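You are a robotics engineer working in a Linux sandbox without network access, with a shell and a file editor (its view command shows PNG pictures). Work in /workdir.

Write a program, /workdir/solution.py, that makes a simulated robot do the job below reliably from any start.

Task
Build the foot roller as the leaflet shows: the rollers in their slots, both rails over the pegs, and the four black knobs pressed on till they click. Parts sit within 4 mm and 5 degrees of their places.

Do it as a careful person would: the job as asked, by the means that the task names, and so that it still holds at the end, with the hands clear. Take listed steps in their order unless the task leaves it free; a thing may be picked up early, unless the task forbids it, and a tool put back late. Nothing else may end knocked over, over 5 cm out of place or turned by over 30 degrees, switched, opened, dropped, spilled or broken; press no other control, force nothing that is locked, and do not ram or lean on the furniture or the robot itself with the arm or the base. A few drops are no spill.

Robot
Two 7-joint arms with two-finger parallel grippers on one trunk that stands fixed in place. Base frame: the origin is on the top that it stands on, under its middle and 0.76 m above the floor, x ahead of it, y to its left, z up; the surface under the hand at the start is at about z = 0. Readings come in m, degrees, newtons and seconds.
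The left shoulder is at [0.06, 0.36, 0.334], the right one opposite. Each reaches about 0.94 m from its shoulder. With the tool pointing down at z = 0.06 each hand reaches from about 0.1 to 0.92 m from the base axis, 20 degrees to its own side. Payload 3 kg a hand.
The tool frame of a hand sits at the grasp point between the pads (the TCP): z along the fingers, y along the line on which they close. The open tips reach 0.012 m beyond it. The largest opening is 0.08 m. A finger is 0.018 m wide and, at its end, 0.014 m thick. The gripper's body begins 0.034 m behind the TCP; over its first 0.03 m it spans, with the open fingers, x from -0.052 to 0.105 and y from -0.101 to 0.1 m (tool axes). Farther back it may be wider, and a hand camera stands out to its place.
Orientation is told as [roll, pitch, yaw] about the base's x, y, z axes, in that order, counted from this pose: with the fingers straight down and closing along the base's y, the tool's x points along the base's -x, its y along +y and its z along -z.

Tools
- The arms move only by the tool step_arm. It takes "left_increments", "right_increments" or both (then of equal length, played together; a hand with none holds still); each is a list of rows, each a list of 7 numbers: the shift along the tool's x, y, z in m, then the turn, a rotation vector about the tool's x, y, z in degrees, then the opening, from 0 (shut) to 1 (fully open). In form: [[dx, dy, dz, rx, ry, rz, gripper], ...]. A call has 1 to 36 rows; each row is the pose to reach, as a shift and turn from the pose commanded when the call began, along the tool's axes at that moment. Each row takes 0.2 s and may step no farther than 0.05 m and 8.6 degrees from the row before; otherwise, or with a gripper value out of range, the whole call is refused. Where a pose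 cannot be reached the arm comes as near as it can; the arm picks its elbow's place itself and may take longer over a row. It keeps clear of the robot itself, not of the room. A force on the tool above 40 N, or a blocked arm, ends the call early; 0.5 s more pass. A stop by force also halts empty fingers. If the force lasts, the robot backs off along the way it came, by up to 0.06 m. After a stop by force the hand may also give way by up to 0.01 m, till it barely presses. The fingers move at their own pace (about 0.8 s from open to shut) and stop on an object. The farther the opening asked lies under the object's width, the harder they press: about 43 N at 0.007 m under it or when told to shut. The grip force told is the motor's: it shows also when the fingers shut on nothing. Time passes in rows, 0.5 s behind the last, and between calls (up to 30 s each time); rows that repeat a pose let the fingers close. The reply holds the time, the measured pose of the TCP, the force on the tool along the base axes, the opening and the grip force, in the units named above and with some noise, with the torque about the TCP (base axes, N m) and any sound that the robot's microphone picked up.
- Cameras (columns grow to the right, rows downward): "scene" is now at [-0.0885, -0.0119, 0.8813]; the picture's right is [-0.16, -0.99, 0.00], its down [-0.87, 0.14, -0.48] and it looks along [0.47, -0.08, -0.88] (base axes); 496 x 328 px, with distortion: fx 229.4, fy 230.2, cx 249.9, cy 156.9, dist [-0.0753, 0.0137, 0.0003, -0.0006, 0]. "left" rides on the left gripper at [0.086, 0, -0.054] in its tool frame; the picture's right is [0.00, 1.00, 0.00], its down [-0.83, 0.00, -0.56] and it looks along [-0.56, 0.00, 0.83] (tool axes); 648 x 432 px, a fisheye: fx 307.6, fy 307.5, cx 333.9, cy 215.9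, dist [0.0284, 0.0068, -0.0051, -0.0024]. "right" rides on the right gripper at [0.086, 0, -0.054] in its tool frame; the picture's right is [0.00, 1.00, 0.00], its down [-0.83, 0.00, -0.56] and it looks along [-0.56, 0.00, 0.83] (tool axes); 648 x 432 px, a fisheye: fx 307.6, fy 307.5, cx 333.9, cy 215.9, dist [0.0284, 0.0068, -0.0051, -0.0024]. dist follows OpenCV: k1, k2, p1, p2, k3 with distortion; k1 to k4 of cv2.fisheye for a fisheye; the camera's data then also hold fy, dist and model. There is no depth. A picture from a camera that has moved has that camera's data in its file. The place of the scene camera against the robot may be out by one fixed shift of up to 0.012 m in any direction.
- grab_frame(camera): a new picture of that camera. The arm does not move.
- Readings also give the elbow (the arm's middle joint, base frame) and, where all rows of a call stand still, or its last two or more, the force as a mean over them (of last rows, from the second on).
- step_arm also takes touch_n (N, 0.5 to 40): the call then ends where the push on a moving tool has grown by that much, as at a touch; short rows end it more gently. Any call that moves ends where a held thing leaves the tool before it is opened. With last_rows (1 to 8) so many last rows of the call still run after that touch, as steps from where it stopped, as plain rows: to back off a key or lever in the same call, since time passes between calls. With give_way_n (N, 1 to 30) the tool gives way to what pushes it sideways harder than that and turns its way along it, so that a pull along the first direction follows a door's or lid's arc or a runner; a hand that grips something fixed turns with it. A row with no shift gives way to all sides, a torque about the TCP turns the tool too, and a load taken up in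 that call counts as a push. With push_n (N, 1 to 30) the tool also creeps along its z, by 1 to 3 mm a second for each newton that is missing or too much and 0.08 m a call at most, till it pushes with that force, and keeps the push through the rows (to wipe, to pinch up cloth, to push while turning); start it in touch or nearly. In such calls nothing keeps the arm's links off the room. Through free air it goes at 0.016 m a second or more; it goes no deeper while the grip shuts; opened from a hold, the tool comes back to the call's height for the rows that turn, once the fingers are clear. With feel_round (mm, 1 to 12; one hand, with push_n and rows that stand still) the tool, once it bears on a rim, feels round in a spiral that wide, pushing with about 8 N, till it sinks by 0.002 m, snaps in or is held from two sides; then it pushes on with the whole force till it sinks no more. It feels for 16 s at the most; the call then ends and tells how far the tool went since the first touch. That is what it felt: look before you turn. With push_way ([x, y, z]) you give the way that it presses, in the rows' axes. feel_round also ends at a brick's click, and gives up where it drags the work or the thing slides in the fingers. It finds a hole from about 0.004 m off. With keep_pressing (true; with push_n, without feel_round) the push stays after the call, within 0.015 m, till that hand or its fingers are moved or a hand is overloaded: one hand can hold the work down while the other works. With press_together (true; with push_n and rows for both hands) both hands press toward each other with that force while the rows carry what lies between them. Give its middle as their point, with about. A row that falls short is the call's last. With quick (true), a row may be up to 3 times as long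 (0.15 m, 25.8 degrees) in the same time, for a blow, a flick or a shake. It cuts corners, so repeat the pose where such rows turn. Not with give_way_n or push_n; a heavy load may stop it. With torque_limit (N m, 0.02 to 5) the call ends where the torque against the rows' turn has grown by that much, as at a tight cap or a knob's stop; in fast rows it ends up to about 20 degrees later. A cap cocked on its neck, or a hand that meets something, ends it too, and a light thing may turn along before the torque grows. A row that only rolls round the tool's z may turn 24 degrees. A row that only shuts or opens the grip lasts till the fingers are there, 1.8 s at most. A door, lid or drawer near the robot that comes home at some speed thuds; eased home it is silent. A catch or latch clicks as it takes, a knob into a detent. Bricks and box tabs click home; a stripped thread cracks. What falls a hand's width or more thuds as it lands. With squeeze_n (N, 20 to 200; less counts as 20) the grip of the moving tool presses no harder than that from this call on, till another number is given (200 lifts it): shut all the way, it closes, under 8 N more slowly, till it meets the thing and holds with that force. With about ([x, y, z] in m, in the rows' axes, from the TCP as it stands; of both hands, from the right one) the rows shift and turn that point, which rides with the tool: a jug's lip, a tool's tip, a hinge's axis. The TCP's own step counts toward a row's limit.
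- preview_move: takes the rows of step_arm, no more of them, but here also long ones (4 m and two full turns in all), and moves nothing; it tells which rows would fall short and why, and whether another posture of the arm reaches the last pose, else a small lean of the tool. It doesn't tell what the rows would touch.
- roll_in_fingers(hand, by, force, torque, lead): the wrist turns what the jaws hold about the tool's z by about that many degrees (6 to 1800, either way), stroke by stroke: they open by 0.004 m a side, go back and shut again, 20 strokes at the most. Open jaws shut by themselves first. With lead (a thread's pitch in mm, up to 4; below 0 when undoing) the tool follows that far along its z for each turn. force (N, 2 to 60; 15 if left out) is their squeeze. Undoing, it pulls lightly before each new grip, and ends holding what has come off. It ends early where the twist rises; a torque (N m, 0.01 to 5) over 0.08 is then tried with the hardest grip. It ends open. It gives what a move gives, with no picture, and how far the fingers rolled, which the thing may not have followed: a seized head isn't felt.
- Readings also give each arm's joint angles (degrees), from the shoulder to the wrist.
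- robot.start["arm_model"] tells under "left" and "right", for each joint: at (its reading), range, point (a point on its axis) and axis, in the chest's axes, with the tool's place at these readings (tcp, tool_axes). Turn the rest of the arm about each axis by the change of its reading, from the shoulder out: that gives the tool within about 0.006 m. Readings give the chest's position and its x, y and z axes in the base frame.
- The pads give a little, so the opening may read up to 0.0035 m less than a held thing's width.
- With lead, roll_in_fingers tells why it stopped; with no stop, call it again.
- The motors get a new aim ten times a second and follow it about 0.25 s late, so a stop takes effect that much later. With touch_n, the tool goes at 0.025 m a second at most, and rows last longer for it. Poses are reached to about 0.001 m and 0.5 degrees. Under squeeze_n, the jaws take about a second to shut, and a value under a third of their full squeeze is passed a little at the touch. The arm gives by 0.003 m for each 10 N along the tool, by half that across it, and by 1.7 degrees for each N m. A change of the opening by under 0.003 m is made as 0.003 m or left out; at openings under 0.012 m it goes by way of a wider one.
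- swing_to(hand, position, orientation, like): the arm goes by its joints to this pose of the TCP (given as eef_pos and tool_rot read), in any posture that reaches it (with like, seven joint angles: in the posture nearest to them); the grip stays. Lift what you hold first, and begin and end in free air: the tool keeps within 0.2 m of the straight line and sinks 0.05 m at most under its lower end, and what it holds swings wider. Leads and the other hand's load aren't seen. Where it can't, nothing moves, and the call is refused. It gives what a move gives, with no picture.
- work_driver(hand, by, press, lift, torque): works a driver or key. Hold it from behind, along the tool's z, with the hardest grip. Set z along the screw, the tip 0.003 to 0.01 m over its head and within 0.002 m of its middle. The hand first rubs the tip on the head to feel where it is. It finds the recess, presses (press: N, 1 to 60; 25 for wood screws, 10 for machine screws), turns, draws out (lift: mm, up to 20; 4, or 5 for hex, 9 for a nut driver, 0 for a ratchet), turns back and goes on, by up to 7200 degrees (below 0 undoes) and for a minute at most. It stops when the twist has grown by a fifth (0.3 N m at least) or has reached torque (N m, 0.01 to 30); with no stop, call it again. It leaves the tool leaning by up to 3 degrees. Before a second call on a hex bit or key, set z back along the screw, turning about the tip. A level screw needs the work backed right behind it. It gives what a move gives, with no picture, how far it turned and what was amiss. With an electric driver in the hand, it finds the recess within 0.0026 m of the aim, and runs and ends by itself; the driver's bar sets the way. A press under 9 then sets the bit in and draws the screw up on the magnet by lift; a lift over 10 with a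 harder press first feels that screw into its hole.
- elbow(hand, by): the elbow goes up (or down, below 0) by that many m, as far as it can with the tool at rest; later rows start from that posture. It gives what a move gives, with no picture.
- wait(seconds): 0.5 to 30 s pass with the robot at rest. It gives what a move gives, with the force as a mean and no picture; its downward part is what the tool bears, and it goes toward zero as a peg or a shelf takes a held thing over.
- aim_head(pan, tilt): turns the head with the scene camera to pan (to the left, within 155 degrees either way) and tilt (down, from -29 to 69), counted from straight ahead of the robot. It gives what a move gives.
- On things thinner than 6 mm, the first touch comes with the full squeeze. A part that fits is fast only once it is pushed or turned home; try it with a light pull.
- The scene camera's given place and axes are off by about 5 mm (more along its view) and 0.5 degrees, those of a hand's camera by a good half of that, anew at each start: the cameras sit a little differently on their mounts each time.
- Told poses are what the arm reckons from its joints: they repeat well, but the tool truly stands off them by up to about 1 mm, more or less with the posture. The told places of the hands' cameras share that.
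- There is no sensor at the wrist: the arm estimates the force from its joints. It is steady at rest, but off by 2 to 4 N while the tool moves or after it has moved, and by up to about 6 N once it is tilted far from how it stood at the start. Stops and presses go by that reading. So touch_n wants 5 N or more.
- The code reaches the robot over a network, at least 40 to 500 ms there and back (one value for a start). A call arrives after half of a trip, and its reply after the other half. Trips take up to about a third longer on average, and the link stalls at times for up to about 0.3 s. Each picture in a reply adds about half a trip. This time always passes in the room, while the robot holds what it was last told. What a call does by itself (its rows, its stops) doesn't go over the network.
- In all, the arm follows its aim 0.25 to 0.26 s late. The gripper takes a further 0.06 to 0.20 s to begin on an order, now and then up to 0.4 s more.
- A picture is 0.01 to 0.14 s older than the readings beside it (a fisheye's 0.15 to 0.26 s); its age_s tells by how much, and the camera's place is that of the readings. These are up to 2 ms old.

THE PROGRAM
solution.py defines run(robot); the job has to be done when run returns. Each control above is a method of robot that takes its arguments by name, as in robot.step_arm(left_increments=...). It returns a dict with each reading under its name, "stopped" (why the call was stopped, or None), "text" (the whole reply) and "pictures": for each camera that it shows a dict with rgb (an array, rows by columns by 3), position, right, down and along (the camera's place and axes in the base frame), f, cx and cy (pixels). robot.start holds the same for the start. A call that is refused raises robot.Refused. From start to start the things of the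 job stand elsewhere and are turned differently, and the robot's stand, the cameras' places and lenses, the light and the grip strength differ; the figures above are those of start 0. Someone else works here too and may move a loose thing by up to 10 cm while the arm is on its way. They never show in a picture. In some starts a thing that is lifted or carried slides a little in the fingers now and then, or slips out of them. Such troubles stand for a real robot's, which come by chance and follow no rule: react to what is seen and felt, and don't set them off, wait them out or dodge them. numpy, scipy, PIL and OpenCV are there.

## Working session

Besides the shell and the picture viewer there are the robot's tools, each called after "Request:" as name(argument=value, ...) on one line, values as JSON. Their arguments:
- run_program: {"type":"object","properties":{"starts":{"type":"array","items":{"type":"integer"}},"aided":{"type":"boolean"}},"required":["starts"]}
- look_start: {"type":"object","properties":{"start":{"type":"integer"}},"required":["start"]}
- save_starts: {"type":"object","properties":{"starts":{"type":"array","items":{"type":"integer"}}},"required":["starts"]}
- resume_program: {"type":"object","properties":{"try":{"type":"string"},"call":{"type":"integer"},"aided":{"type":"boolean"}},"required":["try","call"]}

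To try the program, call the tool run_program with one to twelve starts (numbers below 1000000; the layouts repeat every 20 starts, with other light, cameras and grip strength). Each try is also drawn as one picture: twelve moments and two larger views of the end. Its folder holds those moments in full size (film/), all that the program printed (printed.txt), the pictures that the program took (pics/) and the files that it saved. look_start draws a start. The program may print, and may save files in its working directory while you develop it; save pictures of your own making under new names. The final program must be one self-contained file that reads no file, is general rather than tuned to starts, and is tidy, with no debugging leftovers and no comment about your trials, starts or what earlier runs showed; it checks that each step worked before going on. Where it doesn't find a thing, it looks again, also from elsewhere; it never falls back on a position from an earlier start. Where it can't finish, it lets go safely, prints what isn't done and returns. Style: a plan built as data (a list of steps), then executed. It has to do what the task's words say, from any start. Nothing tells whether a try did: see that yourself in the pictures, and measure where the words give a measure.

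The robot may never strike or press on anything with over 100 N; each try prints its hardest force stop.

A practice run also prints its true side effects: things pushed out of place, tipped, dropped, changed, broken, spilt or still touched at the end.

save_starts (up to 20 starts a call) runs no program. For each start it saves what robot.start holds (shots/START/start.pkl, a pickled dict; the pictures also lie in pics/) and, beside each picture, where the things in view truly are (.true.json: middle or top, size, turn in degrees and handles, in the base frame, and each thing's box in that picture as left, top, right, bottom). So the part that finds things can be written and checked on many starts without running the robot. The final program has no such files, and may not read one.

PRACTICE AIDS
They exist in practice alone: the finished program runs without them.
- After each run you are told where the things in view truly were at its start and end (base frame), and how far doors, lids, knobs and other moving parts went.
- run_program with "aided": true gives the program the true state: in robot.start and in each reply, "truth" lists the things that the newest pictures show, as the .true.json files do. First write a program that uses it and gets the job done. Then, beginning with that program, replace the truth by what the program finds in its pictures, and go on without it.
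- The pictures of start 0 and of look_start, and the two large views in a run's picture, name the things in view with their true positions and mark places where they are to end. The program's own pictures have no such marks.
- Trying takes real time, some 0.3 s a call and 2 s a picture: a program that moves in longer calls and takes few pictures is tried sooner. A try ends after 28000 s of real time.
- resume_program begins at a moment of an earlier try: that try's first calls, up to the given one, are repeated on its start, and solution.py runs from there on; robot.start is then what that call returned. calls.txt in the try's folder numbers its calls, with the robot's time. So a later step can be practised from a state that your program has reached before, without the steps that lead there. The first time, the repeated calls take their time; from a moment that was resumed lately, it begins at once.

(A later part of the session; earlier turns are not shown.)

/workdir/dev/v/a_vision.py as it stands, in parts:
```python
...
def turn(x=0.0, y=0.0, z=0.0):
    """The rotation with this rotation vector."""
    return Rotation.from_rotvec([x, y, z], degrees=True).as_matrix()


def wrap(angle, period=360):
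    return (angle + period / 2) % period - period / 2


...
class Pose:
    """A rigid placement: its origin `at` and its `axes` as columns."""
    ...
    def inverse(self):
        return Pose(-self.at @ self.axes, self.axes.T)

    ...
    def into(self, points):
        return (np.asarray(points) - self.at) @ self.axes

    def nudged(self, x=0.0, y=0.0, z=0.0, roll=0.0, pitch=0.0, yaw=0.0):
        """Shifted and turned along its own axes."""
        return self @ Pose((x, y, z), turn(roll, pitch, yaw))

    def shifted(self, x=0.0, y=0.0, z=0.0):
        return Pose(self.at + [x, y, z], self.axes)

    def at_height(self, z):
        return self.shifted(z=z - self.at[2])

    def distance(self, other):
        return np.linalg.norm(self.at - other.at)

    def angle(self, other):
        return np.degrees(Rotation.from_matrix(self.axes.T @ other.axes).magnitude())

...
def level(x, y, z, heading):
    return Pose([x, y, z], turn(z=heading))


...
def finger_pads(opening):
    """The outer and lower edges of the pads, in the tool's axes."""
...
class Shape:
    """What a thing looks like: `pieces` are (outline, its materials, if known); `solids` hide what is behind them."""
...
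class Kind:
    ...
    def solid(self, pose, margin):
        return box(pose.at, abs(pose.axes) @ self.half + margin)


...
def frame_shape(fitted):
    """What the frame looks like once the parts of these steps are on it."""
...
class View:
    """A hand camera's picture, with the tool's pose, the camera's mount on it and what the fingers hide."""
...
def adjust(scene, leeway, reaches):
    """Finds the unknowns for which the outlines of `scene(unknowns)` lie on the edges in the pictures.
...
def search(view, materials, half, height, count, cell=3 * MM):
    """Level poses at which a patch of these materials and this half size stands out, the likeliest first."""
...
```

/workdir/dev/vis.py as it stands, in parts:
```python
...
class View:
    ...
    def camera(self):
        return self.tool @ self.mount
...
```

```bash
cd /workdir/dev; cat > v/c_arm.py <<'E'


# ---------------------------------------------------------------- the arms

class Trouble(Exception):
    """Something did not go as it should."""


DOWN = Pose(axes=turn(y=180))
FULL_OPENING = 0.08
CARRY_HEIGHT = 0.135
MIDDLE = level(0.33, -0.06, 0.25, 0) @ DOWN


class Arm:
    """One arm with its gripper and its camera."""

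    def __init__(self, robot, name, readings):
        self.robot, self.name, self.readings = robot, name, readings
        self.side = 1 if name == 'left' else -1
        self.shoulder = np.array([0.06, self.side * 0.36])
        self.asked_opening = FULL_OPENING
        picture = robot.start['pictures'][name]
        axes = Rotation.from_matrix(np.transpose([picture[axis] for axis in ('right', 'down', 'along')]))
        self.mount = self.pose.inverse() @ Pose(picture['position'], axes.as_matrix())
        self.table_colour = None

    @property
    def pose(self):
        turned = Rotation.from_euler('xyz', self.readings[f'{self.name}_tool_rot'], degrees=True)
        return Pose(self.readings[f'{self.name}_eef_pos'], turned.as_matrix()) @ DOWN

    @property
    def opening(self):
        return self.readings[f'{self.name}_opening']

    @property
    def holds_something(self):
        return self.asked_opening == 0 and self.opening > 6 * MM

    def is_at_ease(self, pose):
        return 0.29 < np.linalg.norm(pose.at[:2] - self.shoulder) < 0.78

    def wrist_heading(self, pose):
        """The pose's heading, unwrapped into the range that the wrist has at that place."""
        x, y = pose.at[:2] - self.shoulder
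        middle = np.degrees(np.arctan2(y, x)) - 45 * self.side
        return middle + wrap(pose.heading - middle)

    def path(self, start, goal, stride, swing=8):
        first, last = self.wrist_heading(start), self.wrist_heading(goal)
        unturned = turn(z=-first) @ start.axes
        tilt = Rotation.from_matrix(unturned.T @ turn(z=-last) @ goal.axes).as_rotvec(degrees=True)
        count = 1 + int(max(start.distance(goal) / stride, (abs(last - first) + np.linalg.norm(tilt)) / swing))
        return [Pose(start.at + t * (goal.at - start.at),
                     turn(z=first + t * (last - first)) @ unturned @ turn(*(t * tilt)))
                for t in np.arange(1, count + 1) / count]

    def increments(self, poses):
        moves = [self.pose.inverse() @ pose for pose in poses]
        rows = [[*move.at.tolist(), *Rotation.from_matrix(move.axes).as_rotvec(degrees=True).tolist(),
                 float(self.asked_opening / FULL_OPENING)] for move in moves]
        return {f'{self.name}_increments': rows}

    def play(self, poses, **limits):
        reply = self.robot.step_arm(**self.increments(poses), **limits)
        self.readings.update(reply)
        return reply

    def move(self, goal, stride=0.045, **limits):
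        """Goes towards the goal, as far as it gets, and gives the last reply."""
        for _ in range(4):
            poses = self.path(self.pose, goal, stride)
            reply = self.play([*poses, goal][:20], **limits)
            if reply['stopped'] or len(poses) < 20:
                break
        return reply

    def go(self, goal, stride=0.045, **limits):
        stopped = self.move(goal, stride, **limits)['stopped']
        if stopped or self.pose.distance(goal) > 3 * MM or self.pose.angle(goal) > 2:
            raise Trouble(f'the {self.name} hand did not get to {goal.at.round(3)}: {stopped or "out of reach"}')

    def rise(self):
        if self.pose.at[2] < CARRY_HEIGHT - 0.01:
            self.go(self.pose.at_height(CARRY_HEIGHT), 0.02)

    def travel(self, goal):
        """Goes up, across and down to the goal."""
        self.rise()
        if goal.at[2] < CARRY_HEIGHT:
            self.go(goal.at_height(CARRY_HEIGHT))
        self.go(goal, 0.045 if goal.at[2] >= CARRY_HEIGHT else 0.02)

    def reaches(self, goal):
        poses = [*self.path(self.pose, goal.at_height(CARRY_HEIGHT), 0.2, 45), goal]
        return not any('fall short' in key for key in self.robot.preview_move(**self.increments(poses)))

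    def set_opening(self, opening):
        self.asked_opening = opening
        self.play([self.pose] * 4)

    def park(self):
        self.move(self.pose.at_height(max(self.pose.at[2], 0.38)))
        self.move(level(0.45, self.side * 0.42, 0.55, 0) @ DOWN)
        self.readings.update(self.robot.elbow(hand=self.name, by=0.2))

    def look(self):
        picture = self.robot.grab_frame(camera=self.name)['pictures'][self.name]
        view = View(picture, self.pose, self.mount, self.opening, self.table_colour)
        self.table_colour = view.table_colour
        return view
E
cat > v/d_build.py <<'E'


# ---------------------------------------------------------------- the job

# Places from which the hand camera sees the table: x, y, z and heading.
LOOKOUTS = [(0.23, -0.08, 0.33, 0), (0.36, -0.08, 0.33, 180), (0.25, 0.08, 0.3, 0), (0.27, -0.24, 0.3, 0)]
ATTEMPTS = 4
COARSE, FINE = (14, 10, 6, 4, 3), (10, 6, 4, 3, 2)


@dataclass(frozen=True, eq=False)
class Calibrate:
    """A step of the plan: learn how one hand's camera sits on its mount."""
    hand: str

    def __str__(self):
        return f'calibrating the {self.hand} camera'

    def do(self, builder):
        builder.calibrate(builder.arms[self.hand])


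@dataclass(frozen=True, eq=False)
class Place:
    """A step of the plan: bring a part to its seat, given in the frame's axes."""
    kind: Kind
    seat: Pose

    def __str__(self):
        return f'the {self.kind.name} at {self.seat.at[0] / MM:+.0f}, {self.seat.at[1] / MM:+.0f} mm on the frame'

    def do(self, builder):
        builder.place(self)


@dataclass
class Load:
    """A part in the hand: its `grip` is its pose in the tool's axes, its `origin` where it lay."""
    kind: Kind
    grip: Pose
    origin: Pose


class Builder:
    """Carries out the steps and keeps track of the frame and the parts."""

    def __init__(self, robot):
        readings = dict(robot.start)
        self.robot = robot
        self.arms = {name: Arm(robot, name, readings) for name in ('left', 'right')}
        self.arm = self.frame = self.load = None
        self.fitted, self.sighted, self.lookouts = [], {}, list(LOOKOUTS)

    def use(self, arm):
        """Makes this arm the working one, with the other parked."""
        if arm is not self.arm:
            for other in [self.arm] if self.arm else self.arms.values():
                other.park()
            self.arm = arm
            arm.move(MIDDLE.at_height(0.36))

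    # ---- seeing

    def look_round(self):
        """Gives a pair of pictures from one lookout after the other."""
        self.arm.rise()
        for lookout in self.lookouts:
            views = []
            for shift in (0, 0.045):
                self.arm.move((level(*lookout) @ DOWN).shifted(shift, shift))
                views.append(self.arm.look())
            yield views

    def fit_frame(self, views, guesses, leeway, reaches):
        """The frame's pose in these pictures, or None."""
        load = [self.load.kind.solid(self.load.grip, 2 * MM)] if self.load else []
        pose, matched = fit(views, frame_shape(self.fitted), guesses, leeway, reaches, load)
        return pose if matched > 0.6 else None

    def spot_frame(self, views):
        """Searches the whole table for the frame; tells whether it was found."""
        materials = {'wood', 'shaded wood', *(step.kind.material for step in self.fitted)}
        spots = search(views[0], materials, (HALF_LENGTH, WALL_OUTSIDE), 0.03, 2)
        guesses = [spot.at_height(0).nudged(x) for spot in spots for x in (0, -0.018, 0.018)]
        frame = self.fit_frame(views, guesses, (0.015, 0.015, 2 * MM, 0.2, 0.2, 3), COARSE)
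        self.frame = frame or self.frame
        return frame is not None

    def find_frame(self):
        for views in self.look_round():
            if self.spot_frame(views):
                return views
        raise Trouble('the frame is nowhere to be seen')

    def track_frame(self, view):
        """The frame's pose in a close picture, or None if it is no longer where it was."""
        guess = level(*self.frame.at[:2], 0, self.frame.heading)
        return self.fit_frame([view], [guess], (5 * MM, 5 * MM, MM, 0.3, 0.3, 2), (16, *FINE))

    def find_parts(self, kind):
        """The loose parts of this kind: any that lie on the frame first, then the nearest."""
        for views in self.look_round():
            self.spot_frame(views)
            seats = [self.frame @ step.seat for step in self.fitted if step.kind is kind]
            found = []
            for spot in search(views[0], [kind.material], np.maximum(kind.half[:2], 0.011), kind.stored, 8):
                pose, matched = fit(views, kind.shape, [spot], self.leeway(kind, 0.01, 0.015, 4), COARSE)
                if matched > 0.5 and all(pose.distance(other) > 8 * MM for other in seats + found):
                    found.append(pose)
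            if found:
                return sorted(found, key=lambda pose: (not self.is_on_frame(pose), pose.at[0]))
        raise Trouble(f'no loose {kind.name} is to be seen')

    def is_on_frame(self, pose):
        return all(abs(self.frame.into(pose.at)[:2]) < (HALF_LENGTH, WALL_OUTSIDE))

    @staticmethod
    def leeway(kind, sideways, upward, turned):
        turned = 0.01 if kind.is_round else turned
        return sideways, sideways, upward, 0.01, turned / 4, turned

    def measure_grip(self, view):
        """Finds how the part lies in the fingers now."""
        if not self.arm.holds_something:
            raise Trouble(f'the {self.load.kind.name} has slipped out')
        kind, expected = self.load.kind, view.tool @ self.load.grip
        if kind.is_round:
            guesses, leeway = [expected], (2 * MM, 0.3 * MM, 0.5 * MM, 0.01, 0.01, 0.01)
        else:
            guesses = [expected.nudged(x * MM) for x in (0, -5, 5, -10, 10)]
            leeway = 3 * MM, 0.3 * MM, MM, 0.01, 1, 0.3
        pose, matched = fit([view], kind.shape, guesses, leeway, (16, 10, 6, 4, 3))
        if matched < 0.33:
            raise Trouble(f'the {kind.name} lies askew in the fingers')
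        self.load.grip = view.tool.inverse() @ pose

    def calibrate(self, arm):
        """Fits the camera's mount to pictures of the frame from three sides and of the finger pads."""
        self.use(arm)
        views = self.find_frame()
        for x, y, z, heading in ((-0.02, 0, 0.17, 0), (0, 0.02, 0.14, 90), (0.02, 0, 0.17, 170)):
            arm.go(self.frame @ level(x, -arm.side * y, z, -arm.side * heading) @ DOWN)
            views.append(arm.look())
        frame, mount, shape = self.frame, arm.mount, frame_shape(self.fitted)
        pads = Shape(((finger_pads(arm.opening), None),))
        leeway = (0.01, 0.01, MM / 2, 0.2, 0.2, 2) + (5 * MM, 5 * MM, 5 * MM, 0.4, 0.4, 0.4)
        for pad_views, reaches in (([], (14, 10, 6, 4)), (views, (6, 4, 3, 2, 2))):
            def scene(x):
                return ([(view, shape, frame.nudged(*x[:6]), mount.nudged(*x[6:]), ()) for view in views]
                        + [(view, pads, view.tool, mount.nudged(*x[6:]), None) for view in pad_views])
            change, _ = adjust(scene, leeway, reaches)
            frame, mount = frame.nudged(*change[:6]), mount.nudged(*change[6:])
        for view in views:
            view.mount = mount
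            if not self.fit_frame([view], [frame], [MM / 100] * 6, [2]):
                raise Trouble('the pictures of the frame disagree')
        self.frame, arm.mount = frame, mount

    # ---- handling

    def choose_grip(self, step, part):
        """Takes an arm that reaches both the part and its seat; gives the part's pose, the grip and the seat."""
        kind = step.kind
        turns, leans = (range(0, 360, 15), (0, 8, 14)) if kind.is_round else ((0, 180), (0,))
        parts = sorted((part.nudged(yaw=yaw) for yaw in turns), key=lambda p: abs(wrap(p.heading - kind.heading)))
        grips = [(Pose((0, 0, kind.grip_height)) @ DOWN).nudged(pitch=-lean).inverse() for lean in leans]
        for arm in sorted(self.arms.values(), key=lambda arm: (not arm.is_at_ease(part), arm.name != kind.hand)):
            self.use(arm)
            arm.rise()
            for pose, grip in product(parts[:7], grips):
                if arm.reaches(pose @ grip.inverse()):
                    for seat in (step.seat, step.seat.nudged(yaw=180)):
                        if arm.reaches(self.frame @ seat @ grip.inverse()):
                            return pose, grip, seat
        raise Trouble(f'the {kind.name} is out of reach')

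    def take(self, kind, part, grip):
        arm, views = self.arm, []
        arm.asked_opening = kind.opening
        for approach, height in ((arm.travel, 0.075), (arm.go, 0.035)):
            approach((part @ grip.inverse()).shifted(z=height))
            views.append(arm.look())
            part, matched = fit(views, kind.shape, [part], self.leeway(kind, 4 * MM, 2 * MM, 2), COARSE)
            if matched < 0.5:
                raise Trouble(f'the {kind.name} is not where it was')
        arm.go((part @ grip.inverse()).shifted(z=0.02), 0.01)
        arm.go(part @ grip.inverse(), 5 * MM, touch_n=10)
        arm.set_opening(0)
        if abs(arm.opening - 2 * kind.half[1]) > 5 * MM:
            arm.set_opening(kind.opening)
            raise Trouble(f'the fingers missed the {kind.name}')
        self.load = Load(kind, arm.pose.inverse() @ Pose(part.at, (arm.pose @ grip).axes), part)
        self.load.grip.at[1] = 0
        arm.rise()

    def hold_over(self, seat, height, aside=0.0):
        """The tool's pose that holds the load so far over the seat and outwards from it."""
        return self.frame @ seat.shifted(y=aside * np.sign(seat.at[1]), z=height) @ self.load.grip.inverse()

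    def line_up(self, seat):
        """Brings the load to just over its seat, looking at both until they agree."""
        arm, kind = self.arm, self.load.kind
        approach = arm.travel
        for _ in range(ATTEMPTS):
            approach(self.hold_over(seat, kind.lead_in + 0.025, kind.look_aside))
            view = arm.look()
            self.measure_grip(view)
            frame = self.track_frame(view)
            if frame is None:
                self.find_frame()
                approach = arm.travel
                continue
            self.frame, approach = frame, arm.go
            arm.go(self.hold_over(seat, kind.lead_in + 8 * MM), 0.01)
            view = arm.look()
            self.measure_grip(view)
            frame = self.track_frame(view)
            if frame and (frame @ seat).distance(self.frame @ seat) < 2.5 * MM:
                return arm.go(self.hold_over(seat, kind.lead_in + 4 * MM), 0.01)
        raise Trouble('the frame does not stay in sight')

    def height_over(self, seat):
        return self.frame.into((self.arm.pose @ self.load.grip).at)[2] - seat.at[2]

    def lower(self, seat):
        """Lowers the load, presses it on if it is to click, and tells whether it is home."""
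        arm, kind = self.arm, self.load.kind
        heard = arm.move(self.hold_over(seat, -5 * MM), 3 * MM, touch_n=8)['text']
        if not kind.press:
            return self.height_over(seat) < 2.5 * MM
        for force in (kind.press, kind.press + 7):
            if self.height_over(seat) > 0.7 * kind.lead_in:
                return False
            heard += arm.move(self.hold_over(seat, -0.012), 2 * MM, touch_n=force)['text']
            if 'snap' in heard:
                return True
        return self.height_over(seat) < 1.5 * MM

    def let_go(self):
        self.arm.set_opening(self.load.kind.opening)
        self.load = None
        self.arm.rise()

    def is_seated(self, step, views, frame):
        seat = frame @ step.seat
        pose, matched = fit(views, step.kind.shape, [seat], self.leeway(step.kind, 3 * MM, MM, 2), FINE)
        return matched > 0.4 and pose.distance(seat) < 3.5 * MM and pose.angle(seat) < 3

    def place(self, step):
        kind = step.kind
        if not self.sighted.get(kind):
            self.sighted[kind] = self.find_parts(kind)
        part, grip, seat = self.choose_grip(step, self.sighted[kind].pop(0))
        self.take(kind, part, grip)
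        for _ in range(ATTEMPTS):
            self.line_up(seat)
            if self.lower(seat):
                break
            self.arm.rise()
        else:
            raise Trouble(f'the {kind.name} does not go into its seat')
        self.let_go()
        view = self.arm.look()
        self.fitted.append(step)
        if not kind.press and not self.is_seated(step, [view], self.track_frame(view) or self.frame):
            self.fitted.remove(step)
            raise Trouble(f'the {kind.name} does not sit right')

    def recover(self):
        """Puts back what the hand still holds and forgets where the loose parts were."""
        arm = self.arm
        self.sighted.clear()
        try:
            if self.load and arm.holds_something:
                rest = self.load.origin @ self.load.grip.inverse()
                arm.travel(rest.shifted(z=0.02))
                arm.move(rest.shifted(z=-0.01), 3 * MM, touch_n=8)
        finally:
            if self.load:
                self.let_go()
        arm.rise()

    def carry_out(self, step):
        """Tries the step a few times; tells whether it worked."""
        for attempt in range(ATTEMPTS):
            try:
                if attempt:
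                    self.recover()
                step.do(self)
                return True
            except (Trouble, self.robot.Refused) as trouble:
                print(f'{step}: {trouble}')
        return False


def make_plan():
    plan = [Calibrate('left'), Calibrate('right')]
    for kind, slot in ((BEADED, 0.5), (KNOBBLY, 1.5), (RIBBED, 2.5)):
        plan += [Place(kind, level(end * slot * SLOT_PITCH, 0, AXLE_HEIGHT, 90)) for end in SIGNS]
    plan += [Place(RAIL, level(0, side * PEG_Y, RAIL_HEIGHT, 0)) for side in SIGNS]
    plan += [Place(KNOB, level(end * PEG_X, side * PEG_Y, KNOB_HEIGHT, 90 - 90 * end))
             for end in SIGNS for side in SIGNS]
    return plan


def run(robot):
    builder, plan = Builder(robot), make_plan()
    while plan and builder.carry_out(plan[0]):
        plan.pop(0)
    builder.recover()
    builder.arm.park()
    for step in plan:
        print(f'not done: {step}')
E
cat > shim.py <<'E'


# ================= development only
import pickle as _pk, time as _tm
np.set_printoptions(precision=1, suppress=True, linewidth=200)
_run, _fit, _look, _play = run, fit, Arm.look, Arm.play
_S = {'n': 0, 'truth': None}
_NAMES = {'rail': 'keeper rail', 'knob': 'press knob', 'frame': 'foot roller frame'}
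def _name(shape):
    for k in (BEADED, KNOBBLY, RIBBED, RAIL, KNOB):
        if k.shape is shape: return k.name
    return 'frame'
def fit(views, shape, guesses, leeway, reaches, load=()):
    p, q = _fit(views, shape, guesses, leeway, reaches, load)
    if p is None: print('   fit none'); return p, q
    import sys
    f = sys._getframe(1); who = f.f_code.co_name
    if who == 'fit_frame': who = f.f_back.f_code.co_name
    n = _name(shape); T = getattr(views[-1], 'truth', None); err = ''
    if T:
        ts = [t for t in T if t['name'] == _NAMES.get(n, n)]
        if ts:
            t = min(ts, key=lambda t: np.linalg.norm(t['centre'] - p.at)); c = np.array(t['centre']) * [1, 1, n != 'frame']
            err = 'err %s %.1f' % ((p.at - c) * 1000, wrap(p.heading - t['yaw'] - 90, 180) if n != 'knob' else 0)
    g = guesses[0].inverse() @ p
    print('   v%d %s %s q%.2f at %s h%.1f d %s %s %s' % (views[-1].n, who, n, q, p.at * 1000, p.heading, g.at * 1000, Rotation.from_matrix(g.axes).as_rotvec(degrees=True), err))
    return p, q
def _look2(self):
    r = self.robot.grab_frame(camera=self.name); pic = r['pictures'][self.name]
    v = View(pic, self.pose, self.mount, self.opening, self.table_colour); self.table_colour = v.table_colour
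    _S['n'] += 1; v.n = _S['n']; T = r.get('truth'); v.truth = T['things'] if isinstance(T, dict) else T
    B = _S['B']; P = lambda p: None if p is None else (p.at, p.axes)
    _pk.dump(dict(picture=pic, tool=P(v.tool), mount=P(v.mount), opening=v.opening, tc=v.table_colour, truth=v.truth, hand=self.name, t=self.readings['t'],
                  frame=P(B.frame), fitted=len(B.fitted), load=B.load and (B.load.kind.name, P(B.load.grip))), open('v%03d.pkl' % v.n, 'wb'))
    return v
Arm.look = _look2
def _play2(self, poses, **limits):
    r = _play(self, poses, **limits); h = self.name
    extra = [l for l in r['text'].split('\n') if l and not l.startswith(('t:', 'left_', 'right_', 'chest', 'head', 'stops so', 'stopped in')) and 'joints allow' not in l]
    if limits or r['stopped'] or extra or self.pose.distance(poses[-1]) > 0.0015 or len(poses) == 4 and poses[0] is poses[3]:
        print('   t%.0f %s %s at %s off %s F %s op %.1f %s %s' % (r['t'], h[0], limits or '', self.pose.at * 1000, (self.pose.at - poses[-1].at) * 1000, r[h + '_wrist_force'], self.opening * 1000, (r['stopped'] or '')[:60], ' | '.join(extra)[:300]))
    return r
Arm.play = _play2
_co, _init, _ho, _cg = Builder.carry_out, Builder.__init__, Builder.height_over, Builder.choose_grip
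def _co2(self, step):
    print('STEP', step, 't', self.arms['left'].readings['t']); return _co(self, step)
def _init2(self, robot):
    _init(self, robot); _S['B'] = self
def _ho2(self, seat):
    h = _ho(self, seat); print('   height over %.1f' % (h * 1000)); return h
def _cg2(self, step, part):
    p, g, s = _cg(self, step, part); print('   grip', self.arm.name, 'h%.0f' % p.heading, 'lean %.0f' % g.angle(DOWN), 'seat h%.0f' % s.heading, self.arm.readings[self.arm.name + '_joint angles']); return p, g, s
Builder.carry_out, Builder.__init__, Builder.height_over, Builder.choose_grip = _co2, _init2, _ho2, _cg2
def run(robot):
    import sys
    out, sys.stdout = sys.stdout, open('log.txt', 'w', buffering=1)
    try: _run(robot)
    finally:
        sys.stdout = out
        L = open('log.txt').read().split('\n')
        print('\n'.join(l[:200] for l in L if l and not l.startswith(('   ', 'STEP'))), '\nend t', _S['B'].arms['left'].readings['t'], 'views', _S['n'])
E
cat > mk.sh <<'E'
#!/bin/bash
# mk.sh dev|final
cd /workdir/dev; cat v/[a-y]_*.py > ../solution.py; [ "$1" = dev ] && cat shim.py >> ../solution.py; python -m py_compile ../solution.py && wc -l ../solution.py; awk 'length>120{print FILENAME": "FNR" long"}' v/*.py
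E
chmod +x mk.sh; ./mk.sh dev
```

```text
944 ../solution.py
v/a_vision.py: 266 long
```

Request:
run_program(starts=[0], aided=true)

```text
start 0: the program ran to its end; ended at 649 s after 440 calls; force stops 0; side effects: none; picture: runs/009_start0/film.png
truly, at the start (base frame, m): foot roller frame middle [0.322, -0.035, 0.034], turned -94.0 degrees; ribbed roller middle [0.316, 0.194, 0.021], turned -4.0 degrees; knobbly roller middle [0.223, 0.201, 0.021], turned -4.0 degrees; beaded roller middle [0.27, 0.197, 0.021], turned -4.0 degrees; beaded roller middle [0.41, 0.187, 0.021], turned -4.0 degrees; knobbly roller middle [0.459, 0.183, 0.021], turned 176.0 degrees; ribbed roller middle [0.365, 0.19, 0.021], turned 176.0 degrees; keeper rail middle [0.338, -0.197, 0.021], turned -93.0 degrees; keeper rail middle [0.335, -0.251, 0.021], turned -93.0 degrees; press knob middle [0.242, -0.309, 0.014], turned -93.0 degrees; press knob middle [0.302, -0.313, 0.014], turned -93.0 degrees; press knob middle [0.361, -0.316, 0.014], turned -93.0 degrees; press knob middle [0.421, -0.319, 0.014], turned -93.0 degrees; table box left latch middle [0.287, -0.427, 0.119], turned to 148.0 degrees (shut 0.0, open 150.0); foot roller leaflet middle [0.657, -0.065, 0.133], turned -86.0 degrees; right foot roller parts tray middle [0.335, -0.254, 0.008], turned -93.0 degrees
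truly, at the end (base frame, m): foot roller frame middle [0.292, -0.029, 0.041], turned -66.0 degrees; ribbed roller middle [0.191, -0.074, 0.048], turned 18.0 degrees; knobbly roller middle [0.232, -0.056, 0.047], turned -154.0 degrees; beaded roller middle [0.272, -0.038, 0.046], turned -147.0 degrees; beaded roller middle [0.312, -0.02, 0.045], turned 21.0 degrees; knobbly roller middle [0.353, -0.003, 0.044], turned 21.0 degrees; ribbed roller middle [0.392, 0.016, 0.043], turned -147.0 degrees; keeper rail middle [0.264, 0.037, 0.052], turned -66.0 degrees; keeper rail middle [0.321, -0.094, 0.06], turned -66.0 degrees; press knob middle [0.224, -0.092, 0.054], turned 24.0 degrees; press knob middle [0.302, -0.313, 0.014], turned -93.0 degrees; press knob middle [0.362, -0.316, 0.014], turned -93.0 degrees; press knob middle [0.421, -0.319, 0.014], turned -93.0 degrees
truly, parts that move: table box left latch turns from 0 (shut) to 150 (open) degrees: 148 at the start, 148 to 148 on the way, 148 at the end
the rail at +0, -72 mm on the frame: the rail does not go into its seat
the rail at +0, -72 mm on the frame: the rail does not go into its seat
the knob at -88, -72 mm on the frame: the left hand did not get to [ 0.2 -0.1  0.1]: out of reach
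the knob at -88, -72 mm on the frame: the frame does not stay in sight
the knob at -88, -72 mm on the frame: the knob is not where it was
the knob at -88, -72 mm on the frame: the knob is not where it was
not done: the knob at -88, -72 mm on the frame
not done: the knob at -88, +72 mm on the frame
not done: the knob at +88, -72 mm on the frame
not done: the knob at +88, +72 mm on the frame 
end t 649.3 views 114
```

```bash
cd /workdir; sed -n 1,75p runs/009_start0/log.txt | cut -c1-190
```

```text
STEP calibrating the left camera t 0.0
   v2 spot_frame frame q0.93 at [319.1 -31.2   0.5] h-4.5 d [-3.6 -3.6  0.5] [-0.1  0.   0.8] err [-2.9  3.8  0.5] -0.5
   v1 calibrate frame q0.85 at [321.6 -34.8   0.3] h-4.3 d [-0. -0. -0.] [ 0. -0. -0.] err [-0.4  0.2  0.3] -0.3
   v2 calibrate frame q0.86 at [321.6 -34.8   0.3] h-4.3 d [0. 0. 0.] [-0.  0. -0.] err [-0.4  0.2  0.3] -0.3
   v3 calibrate frame q0.92 at [321.6 -34.8   0.3] h-4.3 d [-0. -0. -0.] [-0. -0. -0.] err [-0.4  0.2  0.3] -0.3
   v4 calibrate frame q0.90 at [321.6 -34.8   0.3] h-4.3 d [-0. -0.  0.] [0. 0. 0.] err [-0.4  0.2  0.3] -0.3
   v5 calibrate frame q0.87 at [321.6 -34.8   0.3] h-4.3 d [ 0.  0. -0.] [-0.  0. -0.] err [-0.4  0.2  0.3] -0.3
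STEP calibrating the right camera t 27.6
   t36 l  at [438.3 380.2 534.5] off [-1.6  1.2 -0.1] F [-1.2, 0.3, -0.1] op 80.0  
   t41 r  at [328.2 -60.3 360.5] off [-1.8 -0.3  0.5] F [-1.2, 1.6, -0.3] op 80.0  
   v7 spot_frame frame q0.92 at [319.7 -30.2  -0.4] h-4.5 d [-3.1 -2.5 -0.4] [-0.  -0.1  0.8] err [-2.3  4.8 -0.4] -0.5
   v6 calibrate frame q0.86 at [321.9 -34.5   0.3] h-4.3 d [-0. -0. -0.] [ 0. -0.  0.] err [-0.1  0.5  0.3] -0.3
   v7 calibrate frame q0.85 at [321.9 -34.5   0.3] h-4.3 d [-0.  0. -0.] [-0. -0.  0.] err [-0.1  0.5  0.3] -0.3
   v8 calibrate frame q0.94 at [321.9 -34.5   0.2] h-4.3 d [ 0. -0. -0.] [ 0. -0. -0.] err [-0.1  0.5  0.2] -0.3
   v9 calibrate frame q0.87 at [321.9 -34.5   0.3] h-4.3 d [-0.  0.  0.] [-0.  0.  0.] err [-0.1  0.5  0.3] -0.3
   v10 calibrate frame q0.88 at [321.9 -34.5   0.3] h-4.3 d [ 0. -0.  0.] [-0.  0.  0.] err [-0.1  0.5  0.3] -0.3
STEP the beaded roller at -22, +0 mm on the frame t 55.8
   v12 spot_frame frame q0.94 at [321.5 -34.5   0.7] h-4.3 d [-1.2 -3.6  0.7] [-0.1  0.   1. ] err [-0.5  0.5  0.7] -0.3
   v12 find_parts beaded roller q0.74 at [409.5 188.6  22.5] h85.5 d [-5.6  3.3  1.5] [ 0.   0.5 -2.1] err [-0.5  1.6  1.5] -0.5
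   v12 find_parts beaded roller q0.78 at [269.4 200.5  19.8] h85.9 d [-2.5 -0.5 -1.2] [ 0.   0.4 -1.7] err [-0.6  3.5 -1.2] -0.1
   v12 find_parts beaded roller q0.23 at [ 703.6 -109.8    7.3] h44.9 d [  9.1 -15.6 -13.7] [ 0.   0.8 -2.6] err [ 293.6 -296.8  -13.7] -41.1
   v12 find_parts beaded roller q0.26 at [403.5 137.4  26.1] h85.5 d [15.2  2.7  5.1] [-0.   0.2  3.6] err [ -6.5 -49.6   5.1] -0.5
   v12 find_parts beaded roller q0.19 at [255.2 129.2  38.3] h70.4 d [-2.9  7.5 17.3] [ -0.   -0.4 -11.5] err [-14.8 -67.8  17.3] -15.6
   v12 find_parts beaded roller q0.19 at [282.4 272.2  20.6] h66.9 d [-2.1 -4.8 -0.4] [  0.    0.3 -14.9] err [12.4 75.2 -0.4] -19.1
   v12 find_parts beaded roller q0.26 at [672.  -93.7  17.5] h-97.6 d [ 5.7  4.  -3.5] [ 0.   0.5 -7.6] err [ 262.  -280.7   -3.5] -3.6
   v12 find_parts beaded roller q0.21 at [411.  261.7  21.1] h92.6 d [-5.4  7.3  0.1] [-0.   0.2 10.7] err [ 1.  74.7  0.1] 6.6
   grip right h86 lean 0 seat h90 [-8.9, -52.1, 55.6, 143.6, 42.1, 76.9, 21.1]
   v13 take beaded roller q0.78 at [270.  197.3  22. ] h86.0 d [-3.1 -0.9  2.2] [-0.  0.  0.] err [0.  0.3 1. ] -0.0
   v14 take beaded roller q0.79 at [269.9 197.5  22.2] h85.9 d [0.1 0.1 0.2] [ 0.  0. -0.] err [-0.1  0.5  1.2] -0.1
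   t80 r {'touch_n': 10} at [269.5 197.4  25.7] off [-0.4 -0.1 -0.5] F [-0.5, 0.9, 0.1] op 35.1  
   t81 r  at [269.6 197.3  25.7] off [ 0.1 -0.1  0. ] F [-0.4, 0.9, 0.0] op 26.7  
   v15 measure_grip beaded roller q0.62 at [299.8 -31.3  72. ] h85.6 d [ 0.2 -0.1 -1.6] [-0.  -0.1  0.3] err [ 0.8  0.7 -0. ] -2.4
   v15 track_frame frame q0.88 at [321.9 -34.5   0.4] h-4.3 d [ 0.4 -0.   0.4] [0. 0. 0.] err [-0.1  0.5  0.4] -0.3
   v16 measure_grip beaded roller q0.60 at [299.5 -33.6  56.3] h86.0 d [ 0.  0. -0.] [-0.  -0.   0.1] err [ 0.5  0.4 -0.7] -1.0
   v16 track_frame frame q0.91 at [322.1 -34.5   0.2] h-4.3 d [0.2 0.1 0.2] [ 0.1  0.  -0. ] err [0.1 0.5 0.2] -0.3
   t94 r {'touch_n': 8} at [300.  -33.4  43.2] off [ 0.2 -0.   4.7] F [0.9, -0.1, 0.8] op 26.7 stopped in row 8 (right hand): the force on the tool changed 
   height over -0.3
   t96 r  at [300.  -33.3  43.1] off [ 0.   0.1 -0.1] F [0.8, 0.0, 1.2] op 34.8  
   v17 track_frame frame q0.90 at [321.7 -34.6  -0. ] h-4.3 d [-0.2 -0.1 -0. ] [ 0.   0.1 -0. ] err [-0.3  0.4 -0. ] -0.3
   v17 is_seated beaded roller q0.77 at [299.6 -33.1  38.9] h84.9 d [-0.1  0.3  0.9] [-0.  -0.  -0.8] err [-0.4 -0.1  0.9] -0.1
STEP the beaded roller at +22, +0 mm on the frame t 98.1
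   grip right h86 lean 0 seat h90 [-0.8, -2.0, 55.2, 155.2, 3.6, 26.3, -34.1]
   v18 take beaded roller q0.84 at [410.1 187.1  22.2] h85.9 d [-1.4 -0.8 -0.3] [ 0.  -0.   0.4] err [0.1 0.1 1.2] -0.1
   v19 take beaded roller q0.83 at [410.2 187.   22. ] h85.9 d [-0.1 -0.  -0.2] [ 0.  -0.2  0. ] err [ 0.2 -0.   1. ] -0.1
   t109 r {'touch_n': 10} at [410.5 186.1  25.9] off [ 0.3 -0.9 -0.1] F [0.9, 1.1, 2.0] op 34.8  
   t111 r  at [410.4 186.6  26.2] off [-0.1  0.5  0.3] F [1.7, 1.5, 1.8] op 26.7  
   v20 measure_grip beaded roller q0.59 at [343.7 -35.7  71.2] h85.8 d [ 0.2 -0.  -1.3] [-0.   0.5 -0. ] err [-0.3  0.3  0.2] -1.2
   v20 track_frame frame q0.89 at [322.  -34.6   0.3] h-4.2 d [ 0.1 -0.   0.3] [0.1 0.  0.1] err [-0.   0.4  0.3] -0.2
   v21 measure_grip beaded roller q0.66 at [344.  -36.   57.1] h85.7 d [-0.   0.1  0.1] [ 0.  -0.2 -0. ] err [-0.   0.   0.1] -4.3
   v21 track_frame frame q0.91 at [322.1 -34.6   0.4] h-4.3 d [ 0.1 -0.1  0.4] [ 0.   0.1 -0.1] err [0.1 0.4 0.4] -0.3
   t124 r {'touch_n': 8} at [344.1 -37.1  43.8] off [ 0.2 -0.2  5.1] F [0.7, -0.5, -0.2] op 26.7 stopped in row 7 (right hand): the force on the tool changed 
   height over 0.1
   t126 r  at [344.1 -37.1  43.8] off [0. 0. 0.] F [0.8, -0.8, -0.5] op 34.8  
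   v22 track_frame frame q0.83 at [320.7 -34.5   0. ] h-4.3 d [-1.2 -0.   0. ] [ 0.   0.1 -0.1] err [-0.3  0.5  0. ] -0.3
   v22 is_seated beaded roller q0.64 at [343.  -36.1  38.8] h86.1 d [ 0.1 -0.2  0.9] [-0.   0.2  0.4] err [-0.   0.9  0.8] 0.1
STEP the knobbly roller at -66, +0 mm on the frame t 127.7
   v24 spot_frame frame q0.93 at [320.5 -34.2   0.7] h-4.3 d [-2.2 -3.4  0.7] [-0.  -0.1  1. ] err [-0.5  0.8  0.7] -0.3
   v24 find_parts knobbly roller q0.80 at [222.  204.7  19.7] h85.9 d [-1.2 -1.  -1.3] [ 0.   0.9 -1.8] err [-0.   3.7 -1.3] -0.1
   v24 find_parts knobbly roller q0.72 at [449.3 180.4  35.9] h83.9 d [-8.1 11.4 14.9] [ 0.   0.2 -3.7] err [-9.7 -2.6 14.9] -2.1
   v24 find_parts knobbly roller q0.26 at [225.4 249.1  17.5] h85.9 d [-29.3   0.5  -3.5] [ 0. -0.  4.] err [ 3.4 48.1 -3.5] -0.1
   v24 find_parts knobbly roller q0.23 at [218.2 155.1  21.3] h85.9 d [21.4 -0.2  0.3] [ 0.  -0.1  4. ] err [ -3.8 -45.9   0.3] -0.1
   v24 find_parts knobbly roller q0.12 at [ 329.5 -552.8   14.7] h-2.0 d [ -2.9 -14.7  -6.3] [-0.  -0.3 -3.7] err [-129.5 -735.8   -6.3] -88.0
   v24 find_parts knobbly roller q0.27 at [459.4 224.   26. ] h83.4 d [-37.2   5.5   5. ] [ 0.  -0.1  1.5] err [ 0.4 41.   5. ] -2.6
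   v24 find_parts knobbly roller q0.25 at [438.6 135.   44.8] h-93.2 d [-19.  -19.4  23.8] [ 0.   0.3 -3.2] err [-20.4 -48.   23.8] 0.8
   v24 find_parts knobbly roller q0.36 at [443.1 226.7   5.5] h40.7 d [ 11.9   5.9 -15.5] [-0.   1.9  4.6] err [-15.9  43.7 -15.5] -45.3
   grip right h86 lean 0 seat h90 [-2.6, -46.0, 51.5, 144.4, 36.4, 72.5, 26.2]
   t140 r  at [220.7 204.1 134.4] off [-1.3 -0.7 -0.6] F [0.5, 0.4, 0.6] op 34.8  
   v25 take knobbly roller q0.74 at [223.  201.1  21.1] h85.9 d [-3.6 -1.3  1.3] [ 0.  -0.4  0.1] err [1.  0.1 0.1] -0.1
   v26 take knobbly roller q0.67 at [223.  200.8  21.1] h85.9 d [-0.2  0.   0. ] [-0.  -0.3 -0. ] err [ 1.  -0.2  0.1] -0.1
   t148 r {'touch_n': 10} at [223.  201.   26.2] off [0.  0.2 1.1] F [0.3, 0.5, 4.5] op 34.8  
   t149 r  at [222.7 201.4  26.6] off [-0.3  0.4  0.4] F [-0.9, -0.2, 5.8] op 26.7  
   t151 r  at [223.7 199.9 133.2] off [ 1.  -1.5 -1.8] F [0.4, 0.6, -0.5] op 26.7  
   v27 measure_grip knobbly roller q0.55 at [254.7 -28.9  69.9] h85.6 d [ 0.4 -0.1 -3.1] [-0.   0.4  0.1] err [ 0.7  0.1 -0.1] 0.6
   v27 track_frame frame q0.89 at [320.9 -34.5   0.2] h-4.3 d [ 0.4 -0.4  0.2] [ 0.1  0.  -0. ] err [-0.1  0.5  0.2] -0.3
   v28 measure_grip knobbly roller q0.52 at [255.4 -28.8  55. ] h85.7 d [ 0.1 -0.1 -1.3] [-0.  -1.1  0. ] err [ 0.4  0.2 -1. ] -3.3
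```

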